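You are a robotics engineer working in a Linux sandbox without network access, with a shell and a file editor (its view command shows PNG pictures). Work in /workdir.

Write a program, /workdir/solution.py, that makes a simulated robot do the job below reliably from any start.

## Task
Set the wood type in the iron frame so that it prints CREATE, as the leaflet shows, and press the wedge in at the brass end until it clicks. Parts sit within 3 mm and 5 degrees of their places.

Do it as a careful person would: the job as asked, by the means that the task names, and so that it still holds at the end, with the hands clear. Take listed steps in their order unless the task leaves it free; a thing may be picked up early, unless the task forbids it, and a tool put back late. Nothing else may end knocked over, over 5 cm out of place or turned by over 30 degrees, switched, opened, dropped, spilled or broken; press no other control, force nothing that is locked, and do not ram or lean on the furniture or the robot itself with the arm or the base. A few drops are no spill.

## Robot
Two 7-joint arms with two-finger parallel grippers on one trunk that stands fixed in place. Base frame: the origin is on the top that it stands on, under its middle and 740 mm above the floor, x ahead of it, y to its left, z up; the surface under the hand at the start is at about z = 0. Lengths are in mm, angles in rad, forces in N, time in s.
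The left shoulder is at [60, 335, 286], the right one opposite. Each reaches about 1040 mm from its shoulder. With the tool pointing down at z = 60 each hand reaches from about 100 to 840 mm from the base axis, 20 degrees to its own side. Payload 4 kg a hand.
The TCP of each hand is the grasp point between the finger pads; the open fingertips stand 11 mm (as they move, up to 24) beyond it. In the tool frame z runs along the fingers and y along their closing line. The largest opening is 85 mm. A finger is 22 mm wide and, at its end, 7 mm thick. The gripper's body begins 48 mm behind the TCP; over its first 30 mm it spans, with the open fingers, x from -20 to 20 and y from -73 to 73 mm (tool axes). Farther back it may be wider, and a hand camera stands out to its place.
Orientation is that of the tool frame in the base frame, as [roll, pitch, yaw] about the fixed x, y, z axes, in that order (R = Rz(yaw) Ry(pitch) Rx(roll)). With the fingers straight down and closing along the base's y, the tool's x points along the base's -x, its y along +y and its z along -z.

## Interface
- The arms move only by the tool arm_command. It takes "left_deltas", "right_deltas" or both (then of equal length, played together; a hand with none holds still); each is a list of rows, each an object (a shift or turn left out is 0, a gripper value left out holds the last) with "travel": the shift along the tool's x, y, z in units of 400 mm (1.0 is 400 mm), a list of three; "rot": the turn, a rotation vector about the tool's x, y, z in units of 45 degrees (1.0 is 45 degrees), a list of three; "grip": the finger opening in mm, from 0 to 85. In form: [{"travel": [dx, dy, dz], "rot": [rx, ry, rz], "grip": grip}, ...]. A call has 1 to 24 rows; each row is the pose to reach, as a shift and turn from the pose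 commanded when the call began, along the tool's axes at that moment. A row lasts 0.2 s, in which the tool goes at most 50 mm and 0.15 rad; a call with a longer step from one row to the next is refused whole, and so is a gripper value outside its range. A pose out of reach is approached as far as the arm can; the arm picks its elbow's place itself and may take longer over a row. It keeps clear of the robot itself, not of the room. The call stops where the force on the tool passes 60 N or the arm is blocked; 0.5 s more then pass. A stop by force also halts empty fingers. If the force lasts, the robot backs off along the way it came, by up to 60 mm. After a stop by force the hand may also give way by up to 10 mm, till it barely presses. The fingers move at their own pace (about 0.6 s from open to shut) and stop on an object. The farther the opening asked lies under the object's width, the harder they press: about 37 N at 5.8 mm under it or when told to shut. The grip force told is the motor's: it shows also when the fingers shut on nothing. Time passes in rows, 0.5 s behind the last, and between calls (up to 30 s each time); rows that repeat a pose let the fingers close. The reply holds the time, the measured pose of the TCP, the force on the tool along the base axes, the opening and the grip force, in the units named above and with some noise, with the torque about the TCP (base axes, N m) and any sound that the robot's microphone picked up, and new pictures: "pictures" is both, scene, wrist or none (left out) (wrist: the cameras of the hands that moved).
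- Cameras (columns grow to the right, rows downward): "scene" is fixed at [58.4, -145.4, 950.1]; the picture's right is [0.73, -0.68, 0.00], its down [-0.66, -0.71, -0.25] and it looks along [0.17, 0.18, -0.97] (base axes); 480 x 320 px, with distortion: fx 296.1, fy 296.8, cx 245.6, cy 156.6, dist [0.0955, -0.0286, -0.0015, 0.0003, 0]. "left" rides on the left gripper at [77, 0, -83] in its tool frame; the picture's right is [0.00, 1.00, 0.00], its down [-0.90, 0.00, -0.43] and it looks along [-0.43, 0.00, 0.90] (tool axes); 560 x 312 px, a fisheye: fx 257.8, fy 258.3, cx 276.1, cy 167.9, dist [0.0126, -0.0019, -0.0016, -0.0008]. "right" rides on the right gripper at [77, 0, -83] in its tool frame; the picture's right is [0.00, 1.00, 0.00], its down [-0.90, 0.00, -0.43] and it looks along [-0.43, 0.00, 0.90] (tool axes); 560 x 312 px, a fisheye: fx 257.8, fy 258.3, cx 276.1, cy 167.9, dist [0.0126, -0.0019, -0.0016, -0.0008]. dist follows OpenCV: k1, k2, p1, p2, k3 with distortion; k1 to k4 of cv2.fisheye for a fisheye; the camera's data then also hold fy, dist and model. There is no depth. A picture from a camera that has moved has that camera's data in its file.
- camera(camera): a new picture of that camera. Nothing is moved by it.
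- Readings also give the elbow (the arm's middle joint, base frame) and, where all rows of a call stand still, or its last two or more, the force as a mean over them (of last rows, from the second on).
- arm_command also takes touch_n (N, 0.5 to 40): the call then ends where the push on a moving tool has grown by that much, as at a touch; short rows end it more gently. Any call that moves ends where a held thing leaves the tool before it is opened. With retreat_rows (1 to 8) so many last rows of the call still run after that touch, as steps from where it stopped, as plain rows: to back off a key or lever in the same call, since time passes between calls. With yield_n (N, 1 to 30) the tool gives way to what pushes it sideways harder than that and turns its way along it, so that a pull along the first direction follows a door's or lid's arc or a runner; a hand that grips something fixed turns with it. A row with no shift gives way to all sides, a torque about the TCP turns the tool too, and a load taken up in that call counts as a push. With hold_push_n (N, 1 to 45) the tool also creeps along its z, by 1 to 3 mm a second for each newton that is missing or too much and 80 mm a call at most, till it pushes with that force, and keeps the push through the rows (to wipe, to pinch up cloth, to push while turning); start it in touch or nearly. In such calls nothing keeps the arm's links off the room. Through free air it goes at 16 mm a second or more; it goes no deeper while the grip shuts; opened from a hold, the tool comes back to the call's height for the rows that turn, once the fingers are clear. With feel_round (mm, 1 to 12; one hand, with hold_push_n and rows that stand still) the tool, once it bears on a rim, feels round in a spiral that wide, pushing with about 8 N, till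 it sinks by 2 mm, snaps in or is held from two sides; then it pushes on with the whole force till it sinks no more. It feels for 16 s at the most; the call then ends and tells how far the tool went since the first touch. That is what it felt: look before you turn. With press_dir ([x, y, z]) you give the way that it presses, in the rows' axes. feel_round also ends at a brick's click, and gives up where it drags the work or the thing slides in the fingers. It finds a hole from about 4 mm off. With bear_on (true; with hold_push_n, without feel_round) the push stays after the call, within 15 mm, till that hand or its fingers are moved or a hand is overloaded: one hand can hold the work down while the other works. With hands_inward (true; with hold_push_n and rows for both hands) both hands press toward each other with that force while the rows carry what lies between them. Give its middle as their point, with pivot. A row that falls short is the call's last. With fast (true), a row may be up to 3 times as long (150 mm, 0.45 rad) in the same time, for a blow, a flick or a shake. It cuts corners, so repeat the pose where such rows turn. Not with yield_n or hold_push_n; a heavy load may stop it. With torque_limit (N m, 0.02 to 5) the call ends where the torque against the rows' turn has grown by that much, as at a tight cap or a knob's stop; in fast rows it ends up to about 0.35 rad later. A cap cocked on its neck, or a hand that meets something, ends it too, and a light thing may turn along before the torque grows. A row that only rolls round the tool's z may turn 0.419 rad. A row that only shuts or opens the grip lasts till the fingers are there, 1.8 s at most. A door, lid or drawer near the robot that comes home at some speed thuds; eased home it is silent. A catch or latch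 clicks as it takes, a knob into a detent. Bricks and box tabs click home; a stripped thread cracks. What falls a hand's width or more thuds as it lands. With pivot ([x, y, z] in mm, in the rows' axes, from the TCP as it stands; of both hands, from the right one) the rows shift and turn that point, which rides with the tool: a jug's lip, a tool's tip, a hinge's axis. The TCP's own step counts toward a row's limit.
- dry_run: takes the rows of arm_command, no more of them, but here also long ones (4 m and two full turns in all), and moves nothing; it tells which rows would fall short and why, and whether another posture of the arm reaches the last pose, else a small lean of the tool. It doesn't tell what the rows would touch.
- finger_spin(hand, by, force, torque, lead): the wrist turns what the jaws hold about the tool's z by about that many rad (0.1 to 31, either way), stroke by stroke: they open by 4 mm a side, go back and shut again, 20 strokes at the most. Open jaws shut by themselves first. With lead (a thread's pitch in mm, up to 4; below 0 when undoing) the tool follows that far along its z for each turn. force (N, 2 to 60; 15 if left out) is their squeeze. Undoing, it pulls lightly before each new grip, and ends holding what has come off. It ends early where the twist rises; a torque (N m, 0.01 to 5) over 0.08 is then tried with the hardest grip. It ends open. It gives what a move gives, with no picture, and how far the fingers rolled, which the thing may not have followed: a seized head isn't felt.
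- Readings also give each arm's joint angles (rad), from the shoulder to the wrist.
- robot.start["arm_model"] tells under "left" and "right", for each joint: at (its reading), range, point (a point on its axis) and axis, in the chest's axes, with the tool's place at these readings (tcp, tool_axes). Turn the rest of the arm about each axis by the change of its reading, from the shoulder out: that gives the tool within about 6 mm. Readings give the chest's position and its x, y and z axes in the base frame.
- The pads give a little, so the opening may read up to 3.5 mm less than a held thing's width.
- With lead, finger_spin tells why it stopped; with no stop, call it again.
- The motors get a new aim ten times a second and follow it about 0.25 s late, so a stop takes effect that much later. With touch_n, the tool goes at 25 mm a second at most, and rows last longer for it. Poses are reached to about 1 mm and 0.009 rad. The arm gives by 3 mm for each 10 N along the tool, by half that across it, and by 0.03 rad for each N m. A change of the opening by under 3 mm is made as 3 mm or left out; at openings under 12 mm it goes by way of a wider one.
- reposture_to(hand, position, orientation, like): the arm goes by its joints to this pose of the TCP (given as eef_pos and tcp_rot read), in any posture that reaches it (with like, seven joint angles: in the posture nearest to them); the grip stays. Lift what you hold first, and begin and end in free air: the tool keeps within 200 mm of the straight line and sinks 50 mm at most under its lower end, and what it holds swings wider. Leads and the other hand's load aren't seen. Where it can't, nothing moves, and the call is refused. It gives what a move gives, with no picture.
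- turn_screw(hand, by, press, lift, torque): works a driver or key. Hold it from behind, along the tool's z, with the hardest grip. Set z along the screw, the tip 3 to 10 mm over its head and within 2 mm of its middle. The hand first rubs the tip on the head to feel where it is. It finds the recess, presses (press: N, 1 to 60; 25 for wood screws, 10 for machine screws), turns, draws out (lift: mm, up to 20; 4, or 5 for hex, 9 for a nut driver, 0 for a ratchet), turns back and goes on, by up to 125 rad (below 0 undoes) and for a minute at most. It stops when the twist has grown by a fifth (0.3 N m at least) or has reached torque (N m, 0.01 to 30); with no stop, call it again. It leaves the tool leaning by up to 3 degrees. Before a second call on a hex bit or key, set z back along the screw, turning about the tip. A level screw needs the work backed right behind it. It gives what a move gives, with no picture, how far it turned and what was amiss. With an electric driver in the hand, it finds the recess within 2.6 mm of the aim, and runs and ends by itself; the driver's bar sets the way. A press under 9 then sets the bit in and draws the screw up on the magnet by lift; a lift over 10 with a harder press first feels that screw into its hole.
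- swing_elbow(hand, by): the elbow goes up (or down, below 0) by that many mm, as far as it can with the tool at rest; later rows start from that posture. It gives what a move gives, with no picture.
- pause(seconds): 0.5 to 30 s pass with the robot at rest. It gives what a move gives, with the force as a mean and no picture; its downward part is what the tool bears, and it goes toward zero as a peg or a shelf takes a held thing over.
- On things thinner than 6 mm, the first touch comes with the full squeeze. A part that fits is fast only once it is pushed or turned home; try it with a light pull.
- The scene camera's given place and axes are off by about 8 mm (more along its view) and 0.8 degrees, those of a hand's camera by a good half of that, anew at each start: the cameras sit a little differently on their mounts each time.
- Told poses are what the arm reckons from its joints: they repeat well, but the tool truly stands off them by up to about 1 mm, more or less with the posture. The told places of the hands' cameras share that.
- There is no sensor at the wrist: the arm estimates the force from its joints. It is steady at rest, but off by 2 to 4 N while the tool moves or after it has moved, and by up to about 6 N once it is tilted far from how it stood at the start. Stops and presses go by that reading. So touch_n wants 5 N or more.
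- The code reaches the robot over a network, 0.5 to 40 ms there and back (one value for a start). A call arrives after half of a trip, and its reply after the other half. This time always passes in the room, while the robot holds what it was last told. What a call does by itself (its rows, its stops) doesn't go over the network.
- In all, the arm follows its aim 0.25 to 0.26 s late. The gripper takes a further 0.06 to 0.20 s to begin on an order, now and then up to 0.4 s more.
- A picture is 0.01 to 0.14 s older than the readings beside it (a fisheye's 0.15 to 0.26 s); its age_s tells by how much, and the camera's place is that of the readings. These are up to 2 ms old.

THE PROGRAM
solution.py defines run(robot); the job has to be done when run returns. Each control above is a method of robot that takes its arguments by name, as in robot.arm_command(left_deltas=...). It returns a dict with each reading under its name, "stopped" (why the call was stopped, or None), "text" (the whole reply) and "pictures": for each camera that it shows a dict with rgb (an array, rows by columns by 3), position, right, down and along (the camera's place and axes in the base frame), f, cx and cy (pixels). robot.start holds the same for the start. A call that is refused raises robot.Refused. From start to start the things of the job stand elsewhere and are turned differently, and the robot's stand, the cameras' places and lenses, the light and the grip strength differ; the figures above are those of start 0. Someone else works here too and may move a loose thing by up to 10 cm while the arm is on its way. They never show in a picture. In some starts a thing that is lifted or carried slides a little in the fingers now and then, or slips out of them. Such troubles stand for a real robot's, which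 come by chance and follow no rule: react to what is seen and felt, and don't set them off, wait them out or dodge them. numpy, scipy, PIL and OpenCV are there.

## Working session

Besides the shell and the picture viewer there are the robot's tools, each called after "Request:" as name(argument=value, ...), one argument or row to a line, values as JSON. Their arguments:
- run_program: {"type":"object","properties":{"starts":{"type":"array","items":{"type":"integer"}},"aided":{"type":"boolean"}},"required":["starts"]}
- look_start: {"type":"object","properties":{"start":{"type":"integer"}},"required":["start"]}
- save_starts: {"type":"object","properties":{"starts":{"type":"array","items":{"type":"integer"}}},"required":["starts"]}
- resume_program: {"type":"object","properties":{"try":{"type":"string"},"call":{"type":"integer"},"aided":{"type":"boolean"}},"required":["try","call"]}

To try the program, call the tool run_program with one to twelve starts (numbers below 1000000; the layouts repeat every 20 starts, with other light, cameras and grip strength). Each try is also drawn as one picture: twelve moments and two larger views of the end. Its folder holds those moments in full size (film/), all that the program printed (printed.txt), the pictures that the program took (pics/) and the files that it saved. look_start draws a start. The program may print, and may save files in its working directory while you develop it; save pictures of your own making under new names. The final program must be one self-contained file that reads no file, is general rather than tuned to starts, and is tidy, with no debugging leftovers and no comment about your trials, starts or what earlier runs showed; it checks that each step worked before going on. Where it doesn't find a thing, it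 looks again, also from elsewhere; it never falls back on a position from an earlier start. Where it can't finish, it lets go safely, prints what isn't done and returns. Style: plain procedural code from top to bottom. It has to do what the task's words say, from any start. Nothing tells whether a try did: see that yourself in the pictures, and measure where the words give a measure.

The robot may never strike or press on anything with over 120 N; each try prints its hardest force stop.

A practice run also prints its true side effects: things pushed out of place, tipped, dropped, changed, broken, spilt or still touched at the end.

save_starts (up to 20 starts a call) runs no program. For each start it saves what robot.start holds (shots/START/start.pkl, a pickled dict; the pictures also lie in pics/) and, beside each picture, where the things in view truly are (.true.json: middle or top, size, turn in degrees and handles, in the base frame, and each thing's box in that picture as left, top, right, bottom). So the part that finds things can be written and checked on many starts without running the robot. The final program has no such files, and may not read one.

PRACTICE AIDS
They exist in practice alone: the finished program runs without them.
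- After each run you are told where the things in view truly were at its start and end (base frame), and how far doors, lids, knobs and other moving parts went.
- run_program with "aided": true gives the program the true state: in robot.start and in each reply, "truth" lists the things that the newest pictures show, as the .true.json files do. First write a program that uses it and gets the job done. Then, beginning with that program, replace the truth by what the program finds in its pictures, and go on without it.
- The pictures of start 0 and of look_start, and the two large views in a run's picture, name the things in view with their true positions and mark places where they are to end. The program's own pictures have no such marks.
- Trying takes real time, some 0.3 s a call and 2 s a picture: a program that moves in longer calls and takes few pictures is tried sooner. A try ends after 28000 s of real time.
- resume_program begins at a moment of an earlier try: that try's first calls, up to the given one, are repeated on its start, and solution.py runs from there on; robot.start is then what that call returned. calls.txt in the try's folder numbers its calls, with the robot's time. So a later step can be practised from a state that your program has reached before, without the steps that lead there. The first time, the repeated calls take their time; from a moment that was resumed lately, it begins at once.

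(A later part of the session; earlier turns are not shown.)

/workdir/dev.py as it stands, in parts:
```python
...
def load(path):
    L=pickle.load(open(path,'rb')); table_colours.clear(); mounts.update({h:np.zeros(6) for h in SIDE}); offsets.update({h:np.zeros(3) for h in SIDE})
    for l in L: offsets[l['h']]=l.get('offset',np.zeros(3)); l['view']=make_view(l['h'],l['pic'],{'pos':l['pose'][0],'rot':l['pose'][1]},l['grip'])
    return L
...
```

```bash
cd /workdir && cat p4_job.py
```

```text
# ---------------------------------------------------------------- looking round

def survey(robot):
    """Finds the trays and the leaflet from high above each side, and returns the pictures."""
    views, scene['trays'] = [], []
    for hand in SIDE:
        rise(robot, hand, 330)
    for hand in SIDE:
        for aside in (170, 240, 310):
            move(robot, hand, [300, aside * SIDE[hand], 330, SIDE[hand] * PI / 2, 0], grip=85)
            views.append(look(robot, hand))
            tray = find_tray(views[-1])
            if tray:
                scene['trays'].append(dict(tray, view=views[-1]))
                break
    scene['leaflet'] = find_leaflet(views)
    return views


def locate_frame(robot):
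    """Looks for the frame from high up, from one side after another."""
    for place, yaw in itertools.product(([290, 40], [290, 150], [290, -70]), (PI / 2, -PI / 2)):
        view = look_at(robot, np.array([*place, 0]), 270, [yaw, yaw + 0.4, yaw - 0.4])
        frame = view and find_frame(view)
        if frame:
            place_frame(frame)
            return True
    return False


def calibrate(robot, hand):
    """Fits the mount of a hand's camera, and the frame with it, to pictures of the frame from its four sides."""
    frame, views = scene['frame'], []
    yaws = [yaw_of(frame) + k * PI / 2 for k in range(4)]
    for k in sorted(range(4), key=lambda k: SIDE[hand] * (yaws[k] - bearing(hand, frame['pos'])) % (2 * PI)):
        for ahead, height in [(0, 110)] if k % 2 else [(45, 55), (-65, 55)]:
            place = frame['pos'] + ahead * heading(yaws[k])
            views.append(look_at(robot, place, height, yaws[k] + np.array([0, 0.4, -0.4]), [hand]))
    views, fits = [view for view in views if view], []
    if len(views) < 4:
        return None
    for shift in itertools.product((0, -6, 6), (0, -6, 6), (0,)):
        mounts[hand] = np.zeros(6)
        fit = fit_body(dict(frame, pos=frame['pos'] + shift), views, [10, 10, 0, 0, 0, 0.1], [24, 16, 10, 6, 4, 3, 3],
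                       calibrate=True)
        fits.append(dict(fit, mount=mounts[hand]))
        if fit['match'] > 0.9:
            break
    best = max(fits, key=lambda fit: fit['match'])
    mounts[hand] = best['mount'] * (best['match'] > 0.75)
    return best if best['match'] > 0.75 else None


def get_bearings(robot):
    """Finds the frame and calibrates both cameras. Each arm reckons its place a little off: the first one's counts."""
    views, first = survey(robot), None
    for hand in SIDE:
        frame = calibrate(robot, hand) if first else None
        for attempt in range(3):
            if not frame and attempt:
                park(robot, hand)
            frame = frame or (locate_frame(robot) and calibrate(robot, hand))
        if not frame:
            return False
        if first and np.linalg.norm(first['pos'] - frame['pos']) < 5:
            offsets[hand] = first['pos'] - frame['pos']
            aims[hand]['pos'] += offsets[hand]
        else:
            first = scene['frame'] = frame
    scene['trays'] = [find_tray(tray['view']) or tray for tray in scene['trays']]
    scene['leaflet'] = find_leaflet(views)
    return True


def check_line(robot):
    """Looks at the frame and reads what stands in it, and what lies on and around it."""
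    for attempt in range(3):
        frame = scene['frame']
        yaws = yaw_of(frame) + PI / 2 + np.roll([0, PI, 0.5, PI + 0.5, -0.5, PI - 0.5], -attempt)
        view = look_at(robot, frame['pos'], 110, yaws)
        if view:
            frame = fit_body(frame, [view], [6, 6, 0, 0, 0, 0.06], [16, 10, 6, 3, 2, 2], blockers=scene['line'])
            if frame['match'] > 0.55:
                place_frame(frame)
                scene['line'] = read_line(view)
                scene['parts'] = [part for part in scene['parts']
                                  if all(np.linalg.norm(part['pos'] - seated['pos']) > 10 for seated in scene['line'])]
                find_parts(view, frame['pos'], 150)
                return True
        locate_frame(robot)
    return False


def search(robot, name):
    """Looks over the trays and the top around them, from ever other sides, until the part or a stray shows."""
    places = [tray['pos'] for tray in scene['trays']]
    places += [np.array([x, y, 0]) for y in (40, 300, -240, 480, -420) for x in (220, 380)]
    for yaw, place in itertools.product((PI / 2, -PI / 2), places):
        yaw *= np.sign(place[1])
        view = look_at(robot, place, 190, yaw + np.array([0, 0.6, -0.6, PI / 2, -PI / 2]))
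        if view and any(part['name'] in (name, 'stray') for part in find_parts(view, place, 190)):
            return


def examine(robot, place, name):
    """Works out from all round how a part lies, taking it for the named one unless its face tells otherwise."""
    yaws = np.arange(4) * PI / 2 + scene['luck'].uniform(0, PI / 2)
    views = [view for view in (look_at(robot, place, 75, yaw + np.array([0, 0.4, -0.4])) for yaw in yaws) if view]
    if len(views) < 2:
        return None
    read = name != 'wedge' and read_together(place, views)
    read = read and fit_body(read, views, [1.5, 1.5, 2, 0.15, 0.15, 0.05], [5, 3, 2])
    if read and (read['match'] > 0.45 or read['score'] > 0.85):
        return read
    body = fit_lying(name, place, views)
    if body['match'] < 0.47:
        return None
    if name == 'wedge':
        return body
    poses = [dict(body, rot=body['rot'] @ turn([0, k * PI / 2, 0])) for k in (0, 2, 1, 3)]
    for pose in poses:
        x, y, z = pose['rot'][:, 2]
        if abs(z) < 0.75 and max(ink_on(views, other) for other in poses) < 0.35:
            yaw = math.atan2(-y, -x)
            view = look_at(robot, body['pos'] - 50 * heading(yaw), 60, yaw + np.array([0, 0.4, -0.4, 0.8, -0.8]))
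            views += [view] if view else []
    pose = max(poses, key=lambda pose: ink_on(views, pose) - 0.14 * pose['rot'][2, 2])
    return fit_body(pose, views, [1, 1, 1, 0, 0, 0.03], [4, 3, 2, 2])


# ---------------------------------------------------------------- planning a grasp

def forget(part):
    scene['parts'] = [other for other in scene['parts'] if other is not part]


def carry_height():
    return max([31, *map(top_of, scene['parts'])]) + 20


def grasp_of(part, axis, flip, lean, shifts):
    """A stance that takes the part across one of its axes and nothing else, as deep as there is room, and the
    opening to come with. It lies off the part's middle by the first of the shifts that allows this."""
    closing, width = part['rot'][:, axis], part['size'][axis]
    yaw = math.atan2(closing[1], closing[0]) - PI / 2
    along = tool_at(np.array([0, 0, 0, yaw + flip, lean]))['rot'][:, 2]
    for shift, gap, depth in itertools.product(shifts, (width + 16, width + 7), (2.5, 1, -1, -3, -5)):
        stance = np.array([*(part['pos'] + shift * heading(yaw) + depth * along), yaw + flip, lean])
        if not obstructed(to_base(tool_at(stance), np.vstack([hand_shape(gap), hand_shape(width)])), part):
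            return stance, gap
    return None, None


def way_between(grasp, goal, height):
    """The stances of a carry: over the part, at it, lifted, over the goal, and at the goal."""
    return [at_height(grasp, grasp[2] + 51), grasp, at_height(grasp, height), at_height(goal, height), goal]


def plan_setting(robot, part):
    """The best way to take an upright part straight to its place, held towards the brass end to spare its neighbour."""
    slot, options = slot_of(len(scene['line'])), []
    variants = [part, turned_round(part)] if part['name'] in ('flower', 'wedge') else [part]
    forget(part)
    for body, flip, lean in itertools.product(variants, (0, PI), (0, 0.12, -0.12)):
        grasp, gap = grasp_of(body, 1, flip, lean, [-max(0, 13.5 - part['size'][0] / 2)])
        if grasp is not None:
            held = relative_to(tool_at(grasp), body)
            goal = stance_holding(held, seated_at(part['name'], slot), 0)
            cost = 8 * abs(lean) + (slot if flip else -slot) / 150 + scene['luck'].uniform(0, scene['setbacks'])
            options += [(cost, hand, way_between(grasp, goal, carry_height()), (held, gap)) for hand in SIDE]
    scene['parts'].append(part)
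    return choose(robot, options)


def free_spots(part):
    """Level places with room around them and well short of the leaflet, nearest first."""
    ring = level_grid([0, 0, 2.5], (48, 48), 8).reshape(-1, 3)
    spots = [spot for spot in level_grid([310, 30, 0], (100, 400), 20).reshape(-1, 3)
             if spot[0] < np.interp(spot[1], *scene['leaflet']) - 100]
    chosen = []
    for spot in sorted(spots, key=lambda spot: np.linalg.norm(spot - part['pos'])):
        spot[2] = floor_under(spot)
        if all(np.linalg.norm(spot - other) > 45 for other in chosen) and not obstructed(spot + ring, part):
            chosen.append(spot)
    return chosen[:14]


def within_reach(hand, stance):
    return least_strain(hand, stance) < math.inf and clear_of_leaflet(stance)


def strain_of_righting(part):
    """The strain of the grasp that turns a part up from its side: the hand has to lean out over its face."""
    x, y, z = part['rot'][:, 2]
    if abs(z) > 0.75:
        return 0
    grasps = [np.array([*part['pos'], math.atan2(y, x) + flip + slack, lean])
              for flip, lean in ((0, 0.7), (PI, -0.55)) for slack in (-0.15, 0.15)]
    return min(3, *(max(least_strain(hand, grasp) if within_reach(hand, grasp) else math.inf for grasp in pair)
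                    for hand in SIDE for pair in (grasps[:2], grasps[2:])))


def turnings_of(part):
    """The grasps of a part, each with a lean to let go at; best are those that leave its face most nearly upwards.

    Set down on an edge, a part falls onto the side that its middle lies over.
    """
    turnings, leans = [], (0, 0.15, -0.17, 0.35, -0.35, 0.7, -0.55)
    for axis, flip, lean in itertools.product(np.flatnonzero(np.abs(part['rot'][2]) < 0.6), (0, PI), leans):
        grasp, gap = grasp_of(part, axis, flip, lean, (0, -3, 3, -6.5, 6.5))
        for hand, new_lean in itertools.product(SIDE, leans if grasp is not None else ()):
            held = relative_to(tool_at(grasp), part)
            upward = carried_by(tool_at(np.array([*grasp[:4], new_lean])), held)['rot'][2]
            shares = np.abs(upward) / part['size']
            _, second, top = shares.argsort()
            quarter_turns = 1 - np.sign(upward[top]) * (top == 2)
            cost = 6 * quarter_turns + 4 * shares[second] / shares[top] + (abs(lean) + abs(new_lean)) / 2
            cost += 6 * abs(part['rot'][2, axis]) + 0.6 * (axis != 1) + least_strain(hand, grasp)
            if shares[second] < 0.6 * shares[top] and within_reach(hand, grasp):
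                turnings.append((cost, hand, grasp, gap, held, new_lean, np.abs(upward) @ part['size'] / 2))
    return sorted(turnings, key=lambda turning: turning[0])


def plan_moving(robot, part):
    """The best way to set a part down flat on a free place, turning its face upwards as far as one grasp can."""
    turnings, spots, height, options = turnings_of(part), free_spots(part), carry_height() + 20, []
    nearly_upright = [turning for turning in turnings[10:] if abs(turning[5]) < 0.2]
    for cost, hand, grasp, gap, held, lean, half_height in turnings[:10] + nearly_upright[:8]:
        goals = []
        for spot, yaw in itertools.product(spots, np.arange(12) * PI / 6):
            goal = np.array([0, 0, 0, yaw, lean])
            goal[:3] = spot + half_height * UP - carried_by(tool_at(goal), held)['pos']
            if within_reach(hand, goal):
                strains = least_strain(hand, goal) + strain_of_righting(carried_by(tool_at(goal), held))
                goals.append((strains + np.linalg.norm(spot - part['pos']) / 400 + scene['luck'].uniform(0, 0.4), goal))
        goals = (entry for entry in sorted(goals, key=lambda entry: entry[0])
                 if not obstructed(to_base(tool_at(entry[1]), hand_shape(gap)) + UP, part))
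        for extra, goal in itertools.islice(goals, 3):
            extra += scene['luck'].uniform(0, scene['setbacks'] / 3)
            options.append((cost + extra, hand, way_between(grasp, goal, height), (held, gap)))
    return choose(robot, options, tries=50)


# ---------------------------------------------------------------- handling the parts

def holds(hand, held):
    return abs(opening(hand) - np.abs(held['rot'][1]) @ held['size']) < 4.5


def let_go(robot, hand, gap):
    set_grip(robot, hand, gap)
    rise(robot, hand, carry_height() + 20)


def pick(robot, hand, way, held, gap, part):
    """Checks from just above that the part is still there, and lifts it. Returns the stance that took it."""
    rise(robot, hand, carry_height() + 10)
    if not move(robot, hand, at_height(way[0], max(way[0][2], carry_height() + 10)), grip=gap):
        return None
    view, expected = look(robot, hand), carried_by(tool_at(way[1]), held)
    if part['name'] != 'wedge' and expected['rot'][2, 2] > 0.97:
        yaws = yaw_of(expected) + np.radians(np.arange(-12, 13, 3))
        seen = read_block(view, expected['pos'], 10, [part['name']], yaws)
        there = seen['score'] > LEGIBLE
        seen = fit_body(seen, [view], [1, 1, 0, 0, 0, 0.03], [3, 2, 2])
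    else:
        seen = fit_body(expected, [view], [2, 2, 0, 0, 0, 0.03], [6, 4, 2, 2])
        there = seen['match'] > 0.5 * part['match']
    if not there:
        return None
    grasp = np.array([*to_base(seen, to_own(expected, way[1][:3])), *way[1][3:]])
    grasp[3] += Rotation.from_matrix(seen['rot'] @ expected['rot'].T).as_rotvec()[2]
    near = move(robot, hand, at_height(grasp, grasp[2] + 25), step=15, touch_n=12)
    if near and move(robot, hand, grasp, step=3, touch_n=10):
        set_grip(robot, hand, gap - 28)
        if holds(hand, held):
            forget(part)
            move(robot, hand, at_height(grasp, way[2][2]), step=12)
            return grasp
    let_go(robot, hand, gap)
    return None


def put_down(robot, hand, held, gap, goal):
    """Carries the part over a place, lowers it until it bears, and lets go."""
    if move(robot, hand, at_height(goal, stance_now(hand)[2]), step=25) and holds(hand, held):
        if move(robot, hand, at_height(goal, goal[2] + 8), step=4, touch_n=13):
            move(robot, hand, at_height(goal, goal[2] - 1), step=1, touch_n=6)
    if holds(hand, held):
        rise(robot, hand, stance_now(hand)[2] + 1.1)
    let_go(robot, hand, gap)


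def seat(robot, hand, held):
    """Lowers the held part into the frame a little short of its place, slides it home and lets go."""
    index, name, yaw = len(scene['line']), held['name'], stance_now(hand)[3]
    slot = slot_of(index)
    clearance = 5 + (slot_of(index - 1) - to_own(scene['frame'], scene['line'][-1]['pos'])[0] if index else 0)

    def stance(along, aside, foot):
        body = seated_at(name, along)
        goal = stance_holding(held, dict(body, pos=to_base(body, [0, aside, foot - POCKET_FLOOR])), yaw)
        return at_height(goal, max(goal[2], RIM + 1.5 + 11 * abs(goal[4])))

    above = corners_of(carried_by(aims[hand], held))[:, 2].min()
    for aside in (0, 0.8, -0.8, 1.6, -1.6):
        if not (move(robot, hand, stance(slot - clearance, 0, above), step=25) and holds(hand, held)):
            return False
        view = look(robot, hand)
        part = fit_body(carried_by(view['tool'], held), [dict(view, opening=view['opening'] + 8)], [3, 1.5, 0, 0, 0, 0],
                        [9, 6, 4, 3, 2], axes=view['tool']['rot'])
        frame = fit_body(scene['frame'], [view], [1.5, 3, 0, 0, 0, 0.02], [10, 6, 4, 2, 2], axes=scene['frame']['rot'],
                         blockers=[part, *scene['line']])
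        if frame['match'] < 0.5 or not holds(hand, held):
            return False
        place_frame(frame)
        held = dict(held, pos=relative_to(view['tool'], part)['pos']) if part['match'] > 0.3 else held
        along = slot - clearance
        lowered = (move(robot, hand, stance(along, aside, 36), step=10)
                   and move(robot, hand, stance(along, aside, RIM + 5), step=3, touch_n=8))
        if lowered and name == 'wedge':
            move(robot, hand, stance(slot + 2, aside, RIM + 5), step=1, touch_n=6)
            along = to_own(scene['frame'], carried_by(tool_now(hand), held)['pos'])[0] - 1
            move(robot, hand, stance(along, aside, RIM + 5), step=1)
        if lowered and holds(hand, held):
            move(robot, hand, stance(along, aside, POCKET_FLOOR + 3.5), step=1.5, touch_n=8)
        if not holds(hand, held):
            return False
        foot = corners_of(carried_by(tool_now(hand), held))[:, 2].min()
        if foot < RIM - 3:
            if name != 'wedge':
                move(robot, hand, stance(slot + 0.7, aside, max(foot, POCKET_FLOOR + 3.5)), step=1.2, touch_n=8)
            let_go(robot, hand, 42)
            scene['line'].append(seated_at(name, slot))
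            return True
        rise(robot, hand, stance(along, 0, above)[2], step=10)
        clearance += 1
    return False


def look_again(robot, place):
    view = look_at(robot, place, 150, scene['luck'].uniform(0, PI / 2) + np.arange(4) * PI / 2)
    if view:
        find_parts(view, place, 170)


def in_the_way(part):
    return bool(np.all(np.abs(to_own(scene['frame'], part['pos'])[:2]) < (108, 36)))


def next_part(robot, name):
    """What lies on the frame out of turn comes first, then the named part, then a stray; what has failed, later."""
    def rank(part):
        order = {name: 1.5, 'stray': 2.5}.get(part['name'], math.inf)
        if in_the_way(part):
            order = to_own(scene['frame'], part['pos'])[0] / 300 + 0.7 * (part['name'] != 'stray')
        return order + 1.2 * sum(np.linalg.norm(part['pos'] - place) < 20 for place in scene['failed'])

    if min(map(rank, scene['parts']), default=math.inf) > 4.5:
        search(robot, name)
    return min((part for part in scene['parts'] if rank(part) < math.inf), key=rank, default=None)


def advance(robot):
    """Sets the next part of the line, or rights it, or clears its way, and tells whether that went well."""
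    name = LINE[len(scene['line'])]
    found = next_part(robot, name)
    if found is None:
        return False
    scene['failed'].append(found['pos'])
    part = found
    if 'stuck' not in found and (found['name'] in ('stray', 'wedge') or scene['setbacks']):
        part = examine(robot, found['pos'], name if found['name'] == 'stray' else found['name'])
    forget(found)
    if part is None:
        look_again(robot, found['pos'])
        return False
    upright = part['rot'][2, 2] > 0.99
    if upright:
        standing = floor_under(part['pos']) + 10.5
        part = dict(part, rot=turn(UP * yaw_of(part)),
                    pos=np.array([*part['pos'][:2], standing]) if abs(part['pos'][2] - standing) < 4 else part['pos'])
    scene['parts'].append(part)
    if upright and part['name'] != name and not in_the_way(part):
        return False
    setting = upright and part['name'] == name and plan_setting(robot, part)
    plan = setting or plan_moving(robot, part)
    if not plan:
        return False
    hand, way, (held, gap) = plan
    grasp = pick(robot, hand, way, held, gap, part)
    done = False
    if grasp is not None:
        scene['failed'].pop()
    if grasp is not None and holds(hand, held):
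        done = setting and move(robot, hand, way[3], step=25) and seat(robot, hand, held)
        if not done and holds(hand, held):
            put_down(robot, hand, held, gap, grasp if setting else way[4])
            done = not setting and (abs(way[4][4] - grasp[4]) > 0.5 or in_the_way(part))
    forget(part)
    place = stance_now(hand)[:3]
    let_go(robot, hand, max(gap, opening(hand)))
    count = len(scene['line'])
    if not (done and setting):
        look_again(robot, place)
    return check_line(robot) and done and len(scene['line']) >= count


def press_wedge(robot):
    """Presses the wedge down with shut fingers, held clear of the flower, until it clicks."""
    wedge = scene['line'][-1]
    place = to_base(wedge, [-6, 0, 0])[:2]
    ways = [[np.array([*place, height, yaw_of(wedge) + flip, 0]) for height in (60, 28)] for flip in (0, PI)]
    chosen = choose(robot, [(0, hand, way, None) for hand in SIDE for way in ways])
    if chosen is None:
        return False
    hand, way, _ = chosen
    if not (move(robot, hand, way[0], grip=0) and move(robot, hand, at_height(way[0], 34), step=4, touch_n=8)):
        rise(robot, hand, 70)
        return False
    sounds.clear()
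    for force in (25, 36, 45):
        reply = note(robot.arm_command(**{hand + '_deltas': [{}] * 20}, hold_push_n=force))
        sounds.append(str(reply.get('heard') or ''))
        if any(sounds):
            break
    aim_at_reading(hand)
    rise(robot, hand, 70, step=8)
    return any(word in sound for sound in sounds for word in ('snap', 'click'))


# ---------------------------------------------------------------- the job

def set_type(robot):
    """Does the job and returns what is left undone, if anything."""
    if not (get_bearings(robot) and check_line(robot)):
        return 'the frame was not found, so no type is set'
    for tray in scene['trays']:
        view = look_at(robot, tray['pos'], 190, np.sign(tray['pos'][1]) * np.array([PI / 2, 2.2, 1, PI, 0]))
        if view:
            find_parts(view, tray['pos'], 190)
    for _ in range(60):
        if len(scene['line']) < len(LINE):
            went_well = advance(robot)
        else:
            went_well = press_wedge(robot)
            if check_line(robot) and went_well and len(scene['line']) == len(LINE):
                return None
            if len(scene['line']) == len(LINE) and scene['setbacks'] % 2:
                wedge = scene['line'].pop()
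                scene['parts'].append(dict(wedge, rot=wedge['rot'] @ turn([0, PI, 0]), match=0.3, stuck=True))
        scene['setbacks'] = 0 if went_well else scene['setbacks'] + 1
        if scene['setbacks'] > 10:
            break
        if scene['setbacks'] > 1:
            for hand in SIDE:
                park(robot, hand)
    missing = LINE[len(scene['line']):]
    return 'not set: ' + ', '.join(missing) if missing else 'the wedge has not clicked'


def withdraw(robot, hand):
    """Sets down whatever the hand still holds, and parks it."""
    if 8 < opening(hand) < 36 and readings[hand + '_grasp_force'] > 8:
        move(robot, hand, at_height(stance_now(hand), 6), step=3, touch_n=8)
        let_go(robot, hand, opening(hand) + 14)
    park(robot, hand)


def run(robot):
    note(robot.start)
    parked.clear()
    table_colours.clear()
    scene.update(frame=None, line=[], parts=[], failed=[], setbacks=0, luck=np.random.default_rng(0))
    for hand in SIDE:
        offsets[hand], mounts[hand] = np.zeros(3), np.zeros(6)
        aim_at_reading(hand)
    try:
        undone = set_type(robot)
    except robot.Refused as refusal:
        undone = f'the robot refused a move ({refusal})'
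    for hand in sorted(SIDE, key=lambda hand: stance_now(hand)[2]):
        with contextlib.suppress(robot.Refused):
            withdraw(robot, hand)
    print(f'Not done: {undone}.' if undone else 'CREATE is set and the wedge has clicked.')
```

```bash
cd /workdir && python - <<'E'
from PIL import Image
ims=[Image.open(f'runs/025_start4317/pics/{n}.png').convert('RGB').resize((1120,624),Image.BICUBIC) for n in ('127_right','082_left','544_right')]
W=Image.new('RGB',(1120,624*3))
for i,im in enumerate(ims): W.paste(im,(0,624*i))
W.save('tmp/a.png')
E
cat runs/025_start4317/pics/127_right.json; echo; cat runs/025_start4317/pics/082_left.json; echo; cat runs/025_start4317/pics/544_right.json; cat p2_find.py
```

```text
{"position": [61.7, -28.9, 161.7], "right": [-0.2873, 0.9579, 0.002], "down": [0.8649, 0.2586, 0.4302], "along": [0.4116, 0.1253, -0.9027], "f": 257.8, "cx": 276.1, "cy": 167.9, "fy": 258.3, "dist": [0.0126, -0.0019, -0.0016, -0.0008], "model": "fisheye", "age_s": 0.248}
{"position": [71.3, -28.1, 161.3], "right": [-0.273, 0.962, 0.0044], "down": [0.8701, 0.2449, 0.4277], "along": [0.4104, 0.1206, -0.9039], "f": 257.8, "cx": 276.1, "cy": 167.9, "fy": 258.3, "dist": [0.0126, -0.0019, -0.0016, -0.0008], "model": "fisheye", "age_s": 0.19}
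{"position": [234.2, -114.4, 256.1], "right": [-0.3317, -0.9434, -0.0026], "down": [-0.8501, 0.2977, 0.4344], "along": [-0.409, 0.1464, -0.9007], "f": 257.8, "cx": 276.1, "cy": 167.9, "fy": 258.3, "dist": [0.0126, -0.0019, -0.0016, -0.0008], "model": "fisheye", "age_s": 0.242}

# ---------------------------------------------------------------- finding things

# The raised faces of the type as seen from above. A character is 1 mm wide and 2 mm high.
FACE_NAMES = ['C', 'R', 'E', 'A', 'T', 'N', 'K', 'flower']
FACES = """
|   .....####.....       |         ......####...... |   .################  |          .####.           |
|  ####'' ''''#####.     |      .#####''''######'   |   ###'    ''#####'   |         .#######          |
|  ##'         '#####.   |     #####'     ######    |   ##        #####    |         ########.         |
|  ''           #######. |     #####      ######    |             #####    |        ##########         |
|                ####### |     #####      ######    |             #####    |       .###########        |
|                ####### |     ######     ######    |      ##.  ..#####    |       #######  ###.       |
|                ####### |      '######..#######    |      ############    |      #######   '###.      |
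|                ####### |        ##############    |      ##'   '#####    |     .########.######      |
|                ####### |       .#####' '######    |             #####    |     #################     |
| .#.           #######' |      ######'   ######    |  .          #####    |    #######        ###.    |
| ###          .#####'   |     ######     ######    |  ##         #####    |   .######         '###    |
| ####..    ..#####'     |   .######     .######    |  ###.     ..#####.   |  .#######         .####.  |
|  ''''#########''       |  ######'     #########   |  '#################  |  #########        ####### |
| #####################. |   .####.         ...####.   |    ######      #########.. |                    |
| ####'''########''''### |    '###        .########    |     ''###       '######    |                    |
| ###     ######     '## |     ##        .########     |        ###.      ######    |         ..         |
| '''     ######      '' |     ##      .##########     |         '###.    ######    |     ....###....    |
|         ######         |     ##.    ############     |           '###..#######    |    ############    |
|         ######         |     ###  .#######'  ###     |           .############    |    .###########    |
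|         ######         |     ###########'    ###     |          .#############    |  ################  |
|         ######         |     ##########'     ###     |         ###############    |    '###########'   |
|         ######         |     ########'       ###     |       .#######  '######    |    .###########    |
|         ######         |     #######'        ###     |      .######'    ######    |    ''''####''''    |
|         ######         |     #####'          ###     |     #######'     ######    |         ''         |
|         #######        |     ####'           ####    |   .######'      .######.   |                    |
|       ###########      |     '''           '######'  |  #######'      ########### |                    |
"""
LEGIBLE = 0.75


@functools.cache
def face_of(name):
    """A block's top, 1 on bare wood and 0 on the raised face; columns go along its x and rows along its y."""
    bank, column = divmod(FACE_NAMES.index(name), 4)
    lines = [line.split('|')[column + 1] for line in FACES.split('\n')[1 + 13 * bank:14 + 13 * bank]]
    wood = np.array([[mark not in inked for mark in line] for line in lines for inked in ("#'", '#.')], np.float32)
    return cv2.GaussianBlur(np.pad(wood[::-1], ((3, 3), (0, 0)), constant_values=1), (0, 0), 1.0)


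def wood_tone(rgb):
    return rgb[..., 0] - 0.6 * rgb[..., 2]


def disc(radius):
    return cv2.getStructuringElement(cv2.MORPH_ELLIPSE, (2 * radius + 1, 2 * radius + 1))


def plan_view(view, grid, blockers=()):
    return colours_at(view, project(view, grid)), in_sight(view, grid, blockers)


def find_box(name, grid, shade, yaws):
    """The place and turn at which an outline of this size best encloses a high shade, with a low one around it."""
    pitch = grid[0, 1, 0] - grid[0, 0, 0]
    half = np.array(SIZE[name][:2]) / 2
    kernel_grid = level_grid(0, [np.linalg.norm(half) + 20] * 2, pitch)
    best = None
    for yaw in yaws:
        beyond = (np.abs(kernel_grid @ turn(UP * yaw))[..., :2] - half).max(axis=-1)
        inside, around = (beyond > -14) & (beyond < 0), (beyond > 0) & (beyond < 14)
        scores = cv2.filter2D(shade, -1, inside / inside.sum() - around / around.sum(), borderType=cv2.BORDER_CONSTANT)
        if best is None or scores.max() > best['score']:
            x, y, _ = grid.reshape(-1, 3)[scores.argmax()]
            best = dict(make_body(name, [x, y, SIZE[name][2] / 2], turn(UP * yaw)), score=scores.max())
    return best


def find_tray(view):
    grid = level_grid([310, 280 * np.sign(view['told'][1]), 9], (200, 260), 2.5)
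    rgb, seen = plan_view(view, grid)
    tray = find_box('tray', grid, np.clip(-warmth(rgb), 0, 0.25) * seen * 4, np.radians(np.arange(-45, 45, 1.5)))
    return tray if tray['score'] > 0.4 else None


def find_leaflet(views):
    """For each y, the least x of the white leaflet's foot near it."""
    grid = level_grid([550, 0, 0], (200, 600), 4)
    white = np.zeros(grid.shape[:2], np.uint8)
    for view in views:
        rgb, seen = plan_view(view, grid)
        pale = seen & (warmth(rgb) < -0.15) & (brightness(rgb) > 0.75)
        white |= cv2.morphologyEx(np.uint8(pale), cv2.MORPH_OPEN, disc(1))
    for tray in scene['trays']:
        white[np.abs(to_own(tray, grid)[..., :2]).max(axis=-1) < 132] = 0
    foot = np.where(white, grid[..., 0], 750).min(axis=1)
    return grid[:, 0, 1], cv2.erode(foot[:, None], np.ones((31, 1)))[:, 0]


def find_frame(view):
    """The iron frame, dark against the top; the warmer of its ends is the brass one."""
    grid = level_grid([290, 30, RIM], (260, 280), 2.5)
    rgb, seen = plan_view(view, grid)
    seen &= grid[..., 0] < np.interp(grid[..., 1], *scene['leaflet'])
    dark = np.clip(0.8 - brightness(rgb), -0.1, 0.4) * seen * 2.5
    frame = find_box('frame', grid, dark, np.radians(np.arange(0, 180, 2)))
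    ends = [plan_view(view, to_base(frame, level_grid([x, 0, 9], (7, 12), 1))) for x in (-95, 95)]
    brass, iron = (warmth(rgb).mean(axis=0).max() for rgb, _ in ends)
    if frame['score'] < 0.3 or abs(brass - iron) < 0.15 or not all(seen.mean() > 0.9 for _, seen in ends):
        return None
    return frame if brass > iron else turned_round(frame)


def floor_under(place):
    if np.all(np.abs(to_own(scene['frame'], place)[:2]) < (POCKET_END, 18)):
        return POCKET_FLOOR
    return TRAY_FLOOR * any(np.abs(to_own(tray, place)[:2]).max() < 125 for tray in scene['trays'])


def read_block(view, place, reach, names=FACE_NAMES, yaws=np.radians(np.arange(0, 360, 5))):
    """The upright block within reach of a place whose top best shows one of the faces, with its 'score'."""
    half = 24 + reach
    tone = wood_tone(colours_at(view, project(view, level_grid(place + 11.5 * UP, (half + 8, half + 8), 1))))
    best = {'score': -1}
    for yaw in yaws:
        matrix = cv2.getRotationMatrix2D((half + 8, half + 8), math.degrees(yaw), 1)
        matrix[:, 2] -= 8.5
        turned = cv2.warpAffine(tone, matrix, (2 * half + 2, 2 * half + 2))
        for name in names:
            width = SIZE[name][0]
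            left = half + 1 - reach - (width + 1) // 2
            scores = cv2.matchTemplate(turned[9:-9, left:left + width + 2 * reach], face_of(name), cv2.TM_CCOEFF_NORMED)
            _, score, _, (column, row) = cv2.minMaxLoc(scores)
            if score > best['score']:
                shift = [left + column + width / 2 - half, row + 25 - half, 0]
                best = dict(make_body(name, place + turn(UP * yaw) @ shift, turn(UP * yaw)), score=score)
    return best


def wholly_seen(view, body, middle, half):
    return np.abs(body['pos'] - middle)[:2].max() < half - 15 and in_sight(view, corners_of(body)).all()


def find_parts(view, middle, half):
    """Brings the loose parts around a place up to date: upright type by its face, the wedge by its red, and any
    other piece of wood as a 'stray'."""
    grid, eye, frame = level_grid([*middle[:2], 20], (half, half), 1.5), eye_of(view), scene['frame']
    brass = dict(frame, pos=to_base(frame, [-95, 0, 0]), size=np.array([10, 36, 18]))
    rgb, seen = plan_view(view, grid, [brass, *scene['line']])
    behind, on_top = (grid + (grid - eye) * drop / (eye[2] - 20) for drop in (8, 20))
    seen &= on_top[..., 0] < np.interp(on_top[..., 1], *scene['leaflet']) - 5
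    seen &= np.hypot(grid[..., 0], grid[..., 1]) > 120
    off_grey = np.min([(np.abs(to_own(box, behind)) - box['size'] / 2)[..., :2].max(axis=-1)
                       for box in (frame, *scene['trays'])], axis=0)
    warm = warmth(rgb)
    odd = seen & ((warm > np.where(off_grey < -7, -0.14, 0.12)) | ((off_grey > 16) & (warm < -0.14)))
    odd = cv2.morphologyEx(np.uint8(odd), cv2.MORPH_CLOSE, disc(3)) * seen
    found = []
    for _ in range(24):
        odd = cv2.morphologyEx(odd, cv2.MORPH_OPEN, disc(4))
        if not odd.any():
            break
        depth = cv2.GaussianBlur(cv2.distanceTransform(odd, cv2.DIST_L2, 3), (0, 0), 3)
        near = (np.linalg.norm(grid - grid.reshape(-1, 3)[depth.argmax()], axis=-1) < 24) & (odd > 0)
        place = grid[near].mean(axis=0)
        place += (place - eye) * (9.5 - floor_under(place)) / (eye[2] - 20)
        red = np.median(redness(rgb)[near]) > 0.4
        part = make_body('wedge', place, np.eye(3)) if red else read_block(view, place, 12)
        solid = np.percentile(warm[near], 85) > 0.03
        if not red and part['score'] < LEGIBLE:
            part = make_body('stray', place, np.eye(3))
            solid = np.median(warm[near]) > 0.08 and depth.max() > 4.5
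        odd[near | ~in_sight(view, grid, [dict(part, size=part['size'] + 4)])] = 0
        if solid and wholly_seen(view, part, middle, half):
            found.append(part)
    scene['parts'] = found + [part for part in scene['parts'] if not wholly_seen(view, part, middle, half - 5)
                              and all(np.linalg.norm(part['pos'] - new['pos']) > 20 for new in found)]
    return found


def fit_lying(name, place, views):
    """Fits a part that lies flat on any of its faces or, if that fits poorly, leans or lies on something."""
    rests = [turn(axis * PI / 2) @ turn([0, flip, 0]) for axis in np.eye(3) for flip in (0, PI)[:1 + (name == 'wedge')]]
    tilts = [np.zeros(3)] + [0.45 * heading(k * PI / 3) for k in range(6)]
    floor, best = floor_under(place), {'match': 0}
    for seats, doubt in (([(0, tilts[0])], np.array([6, 6, 0, 0, 0, 0.3])),
                         (itertools.product((0, 12, 23), tilts), np.array([6, 6, 5, 0.2, 0.2, 0.3]))):
        fits = []
        for (lift, tilt), rest, yaw in itertools.product(seats, rests, np.arange(6) * PI / 6):
            rot = turn(tilt) @ turn(UP * yaw) @ rest
            body = make_body(name, [*place[:2], floor + lift + np.abs(rot[2]) @ SIZE[name] / 2], rot)
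            fits.append(fit_body(body, views, doubt, [12, 7, 4]))
        for fit in sorted(fits, key=lambda fit: -fit['match'])[:12]:
            fit = fit_body(fit, views, doubt / 2, [4, 3, 2, 2])
            if fit['match'] > best['match'] and corners_of(fit)[:, 2].min() > min(floor, TRAY_FLOOR) - 2.5:
                best = fit
        if best['match'] > 0.65:
            break
        best = dict(best, match=best['match'] * 1.12)
    return best


def same_as(part, others, within):
    return [other for other in others
            if other['name'] == part['name'] and np.linalg.norm(other['pos'] - part['pos']) < within]


def read_together(place, views):
    """The block whose face several views agree on, at whatever height it stands."""
    best, most = None, 1.2
    for height in np.arange(10.5, 46, 3):
        reads = [read_block(view, np.array([*place[:2], height]), 14) for view in views]
        reads = [read for read in reads if read['score'] > LEGIBLE - 0.1 and not same_as(read, scene['line'], 8)]
        for read in reads:
            alike = same_as(read, reads, 7)
            middle = np.mean([other['pos'] for other in alike], axis=0)
            agreement = sum(other['score'] * math.exp(-np.sum((other['pos'] - middle) ** 2) / 40) for other in alike)
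            if agreement > most:
                best, most = dict(read, pos=middle), agreement
    return best


def ink_on(views, block):
    """The share of a block's own top that is dark with a raised face, in the view that shows the most of it."""
    points = to_base(block, level_grid([0, 0, 11.5], (8, 12), 1))
    shares = [0.0]
    for view in views:
        ray = to_own(block, eye_of(view)) - 11.5 * UP
        rgb, seen = plan_view(view, points, scene['line'])
        if ray[2] > 0.25 * np.linalg.norm(ray) and seen.mean() > 0.6:
            warm = warmth(rgb[seen])
            shares.append(np.mean(warm < np.percentile(warm, 90) - 0.2))
    return max(shares)


def place_frame(frame):
    scene['line'] = [carried_by(frame, relative_to(scene['frame'], part)) for part in scene['line']]
    scene['frame'] = frame


def slot_of(index):
    """Where along the frame a part of the line sits when the line is closed up."""
    return POCKET_END - sum(SIZE[name][0] + 0.1 for name in LINE[:index]) - SIZE[LINE[index]][0] / 2


def seated_at(name, along):
    return carried_by(scene['frame'], make_body(name, [along, 0, POCKET_FLOOR + 10.5 - RIM / 2], np.eye(3)))


def read_line(view):
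    """The parts that stand in their places in the frame, counted from the iron end up to the first that doesn't."""
    line = []
    for index, name in enumerate(LINE):
        part = seated_at(name, slot_of(index))
        if name == 'wedge':
            rgb, _ = plan_view(view, to_base(part, level_grid([-1, 0, 11], (4, 12), 1)))
            good = np.mean(redness(rgb) > 0.3) > 0.9
        else:
            read = read_block(view, part['pos'], 6, [name], yaw_of(part) + np.radians([-3, 0, 3]))
            along, aside, _ = to_own(part, read['pos'])
            good = read['score'] > LEGIBLE and -3.5 < along < 2.5 and abs(aside) < 2.5
            part = seated_at(name, slot_of(index) + along)
        if not good:
            break
        line.append(part)
    return line
```

View /workdir/tmp/a.png

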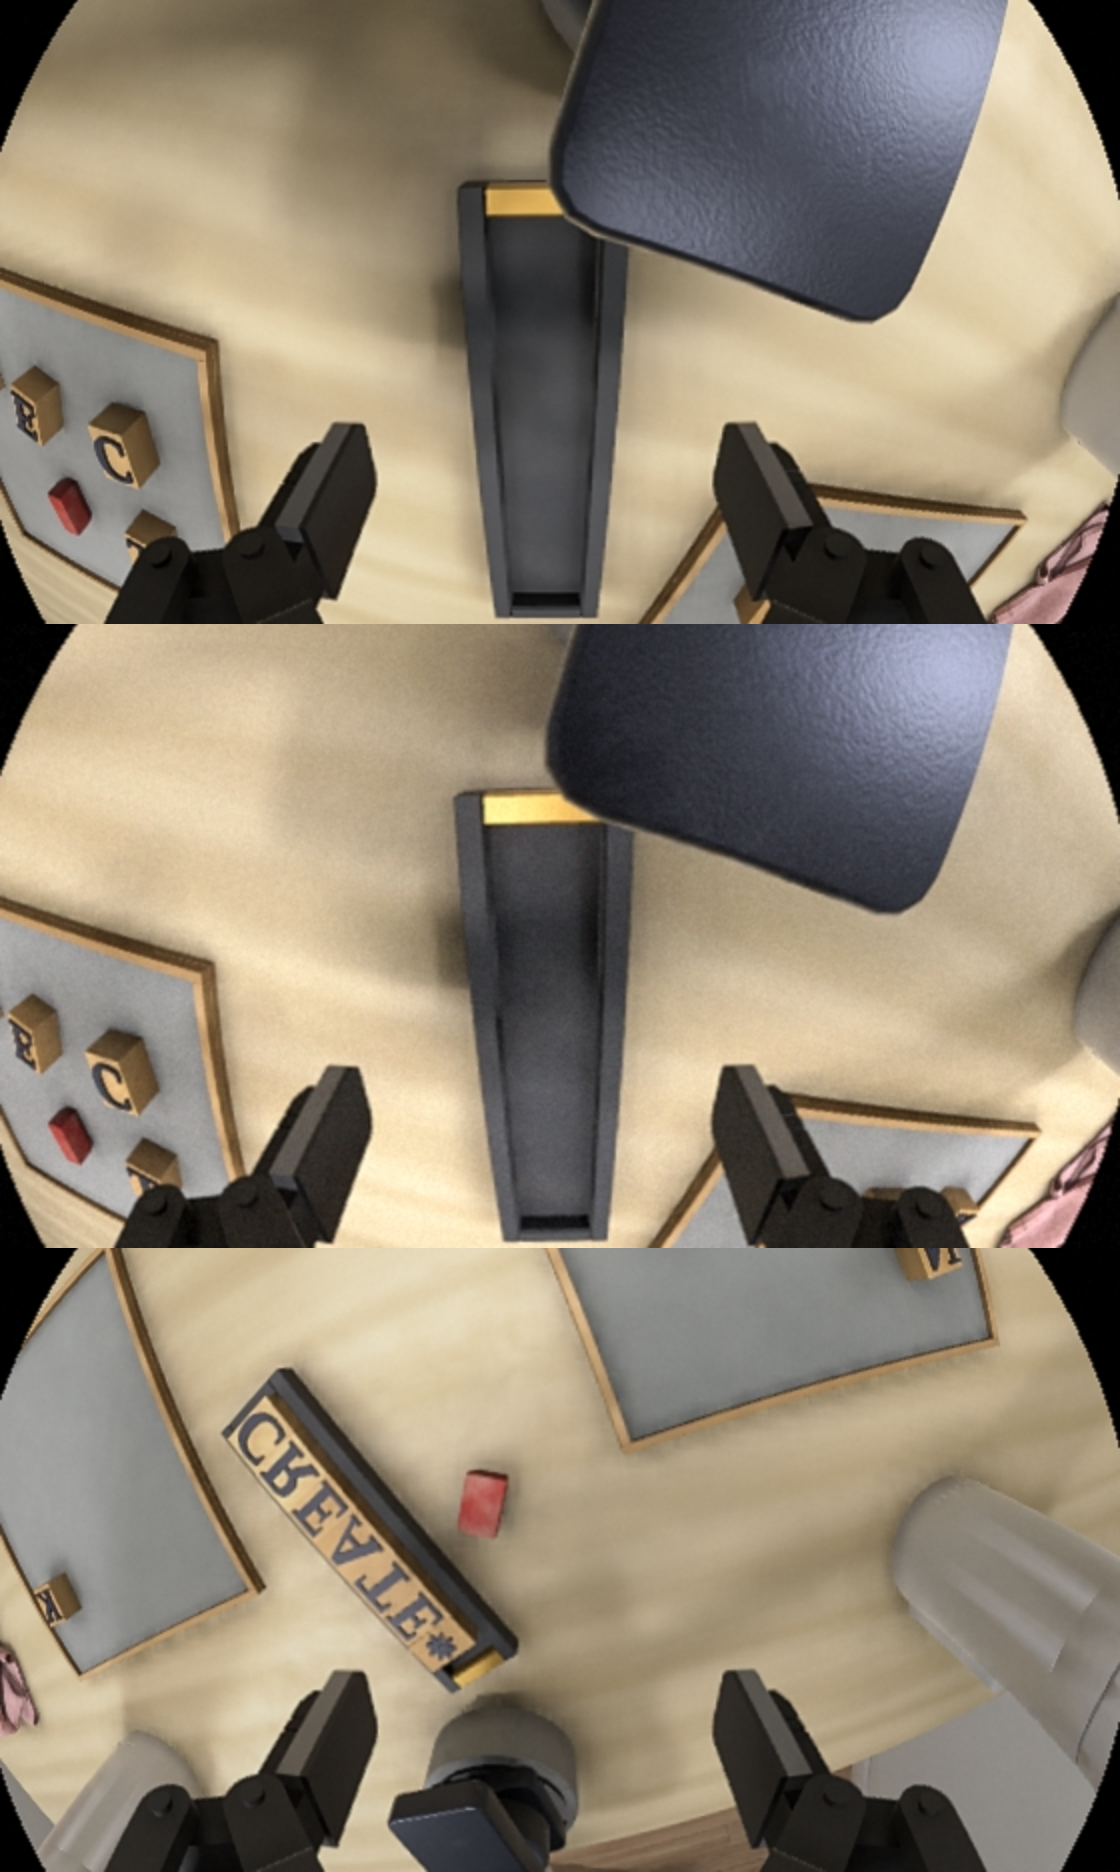

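```bash
cd /workdir && cat > t50.py <<'E'
import json,numpy as np,cv2
def ray(n,px):
    c=json.load(open(f'runs/025_start4317/pics/{n}.json'))
    K=np.array([[c['f'],0,c['cx']],[0,c['fy'],c['cy']],[0,0,1]])
    u=cv2.fisheye.undistortPoints(np.array([[px]],float),K,np.array(c['dist']))[0,0]
    d=u[0]*np.array(c['right'])+u[1]*np.array(c['down'])+np.array(c['along'])
    return np.array(c['position']),d/np.linalg.norm(d)
def tri(*obs):
    A=0;b=0
    for n,px in obs:
        p,d=ray(n,px);M=np.eye(3)-np.outer(d,d);A=A+M;b=b+M@p
    x=np.linalg.solve(A,b)
    return x.round(1),[round(np.linalg.norm((np.eye(3)-np.outer(d,d))@(x-p)),1) for p,d in (ray(*o) for o in obs)]
print(tri(('127_right',(275,107)),('082_left',(272,84)),('544_right',(243,278))))
print(tri(('127_right',(446,165)),('082_left',(457,148)),('544_right',(193,283))))
for px in [(216,260),(250,232),(288,262)]:
    p,d=ray('544_right',px)
    print(px,[ (p+d*(z-p[2])/d[2]).round() for z in (0,45)])
E
python t50.py; ls runs/025_start4317; python - <<'E'
from PIL import Image
im=Image.open('/workdir/start0/pics/000_scene.png').convert('RGB').resize((1440,960),Image.BICUBIC); im.save('/workdir/tmp/a.png')
E
```

```text
(array([ 75.1, -26.5, 106.8]), [np.float64(2.4), np.float64(2.6), np.float64(0.6)])
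(array([ 75.4,  27.1, 103.1]), [np.float64(2.0), np.float64(2.2), np.float64(0.4)])
(216, 260) [array([ 8., 57.,  0.]), array([48., 27., 45.])]
(250, 232) [array([ 43., -11.,   0.]), array([ 76., -29.,  45.])]
(288, 262) [array([-27., -40.,   0.]), array([ 19., -53.,  45.])]
calls.txt
film
film.png
pics
printed.txt
solution.py
```

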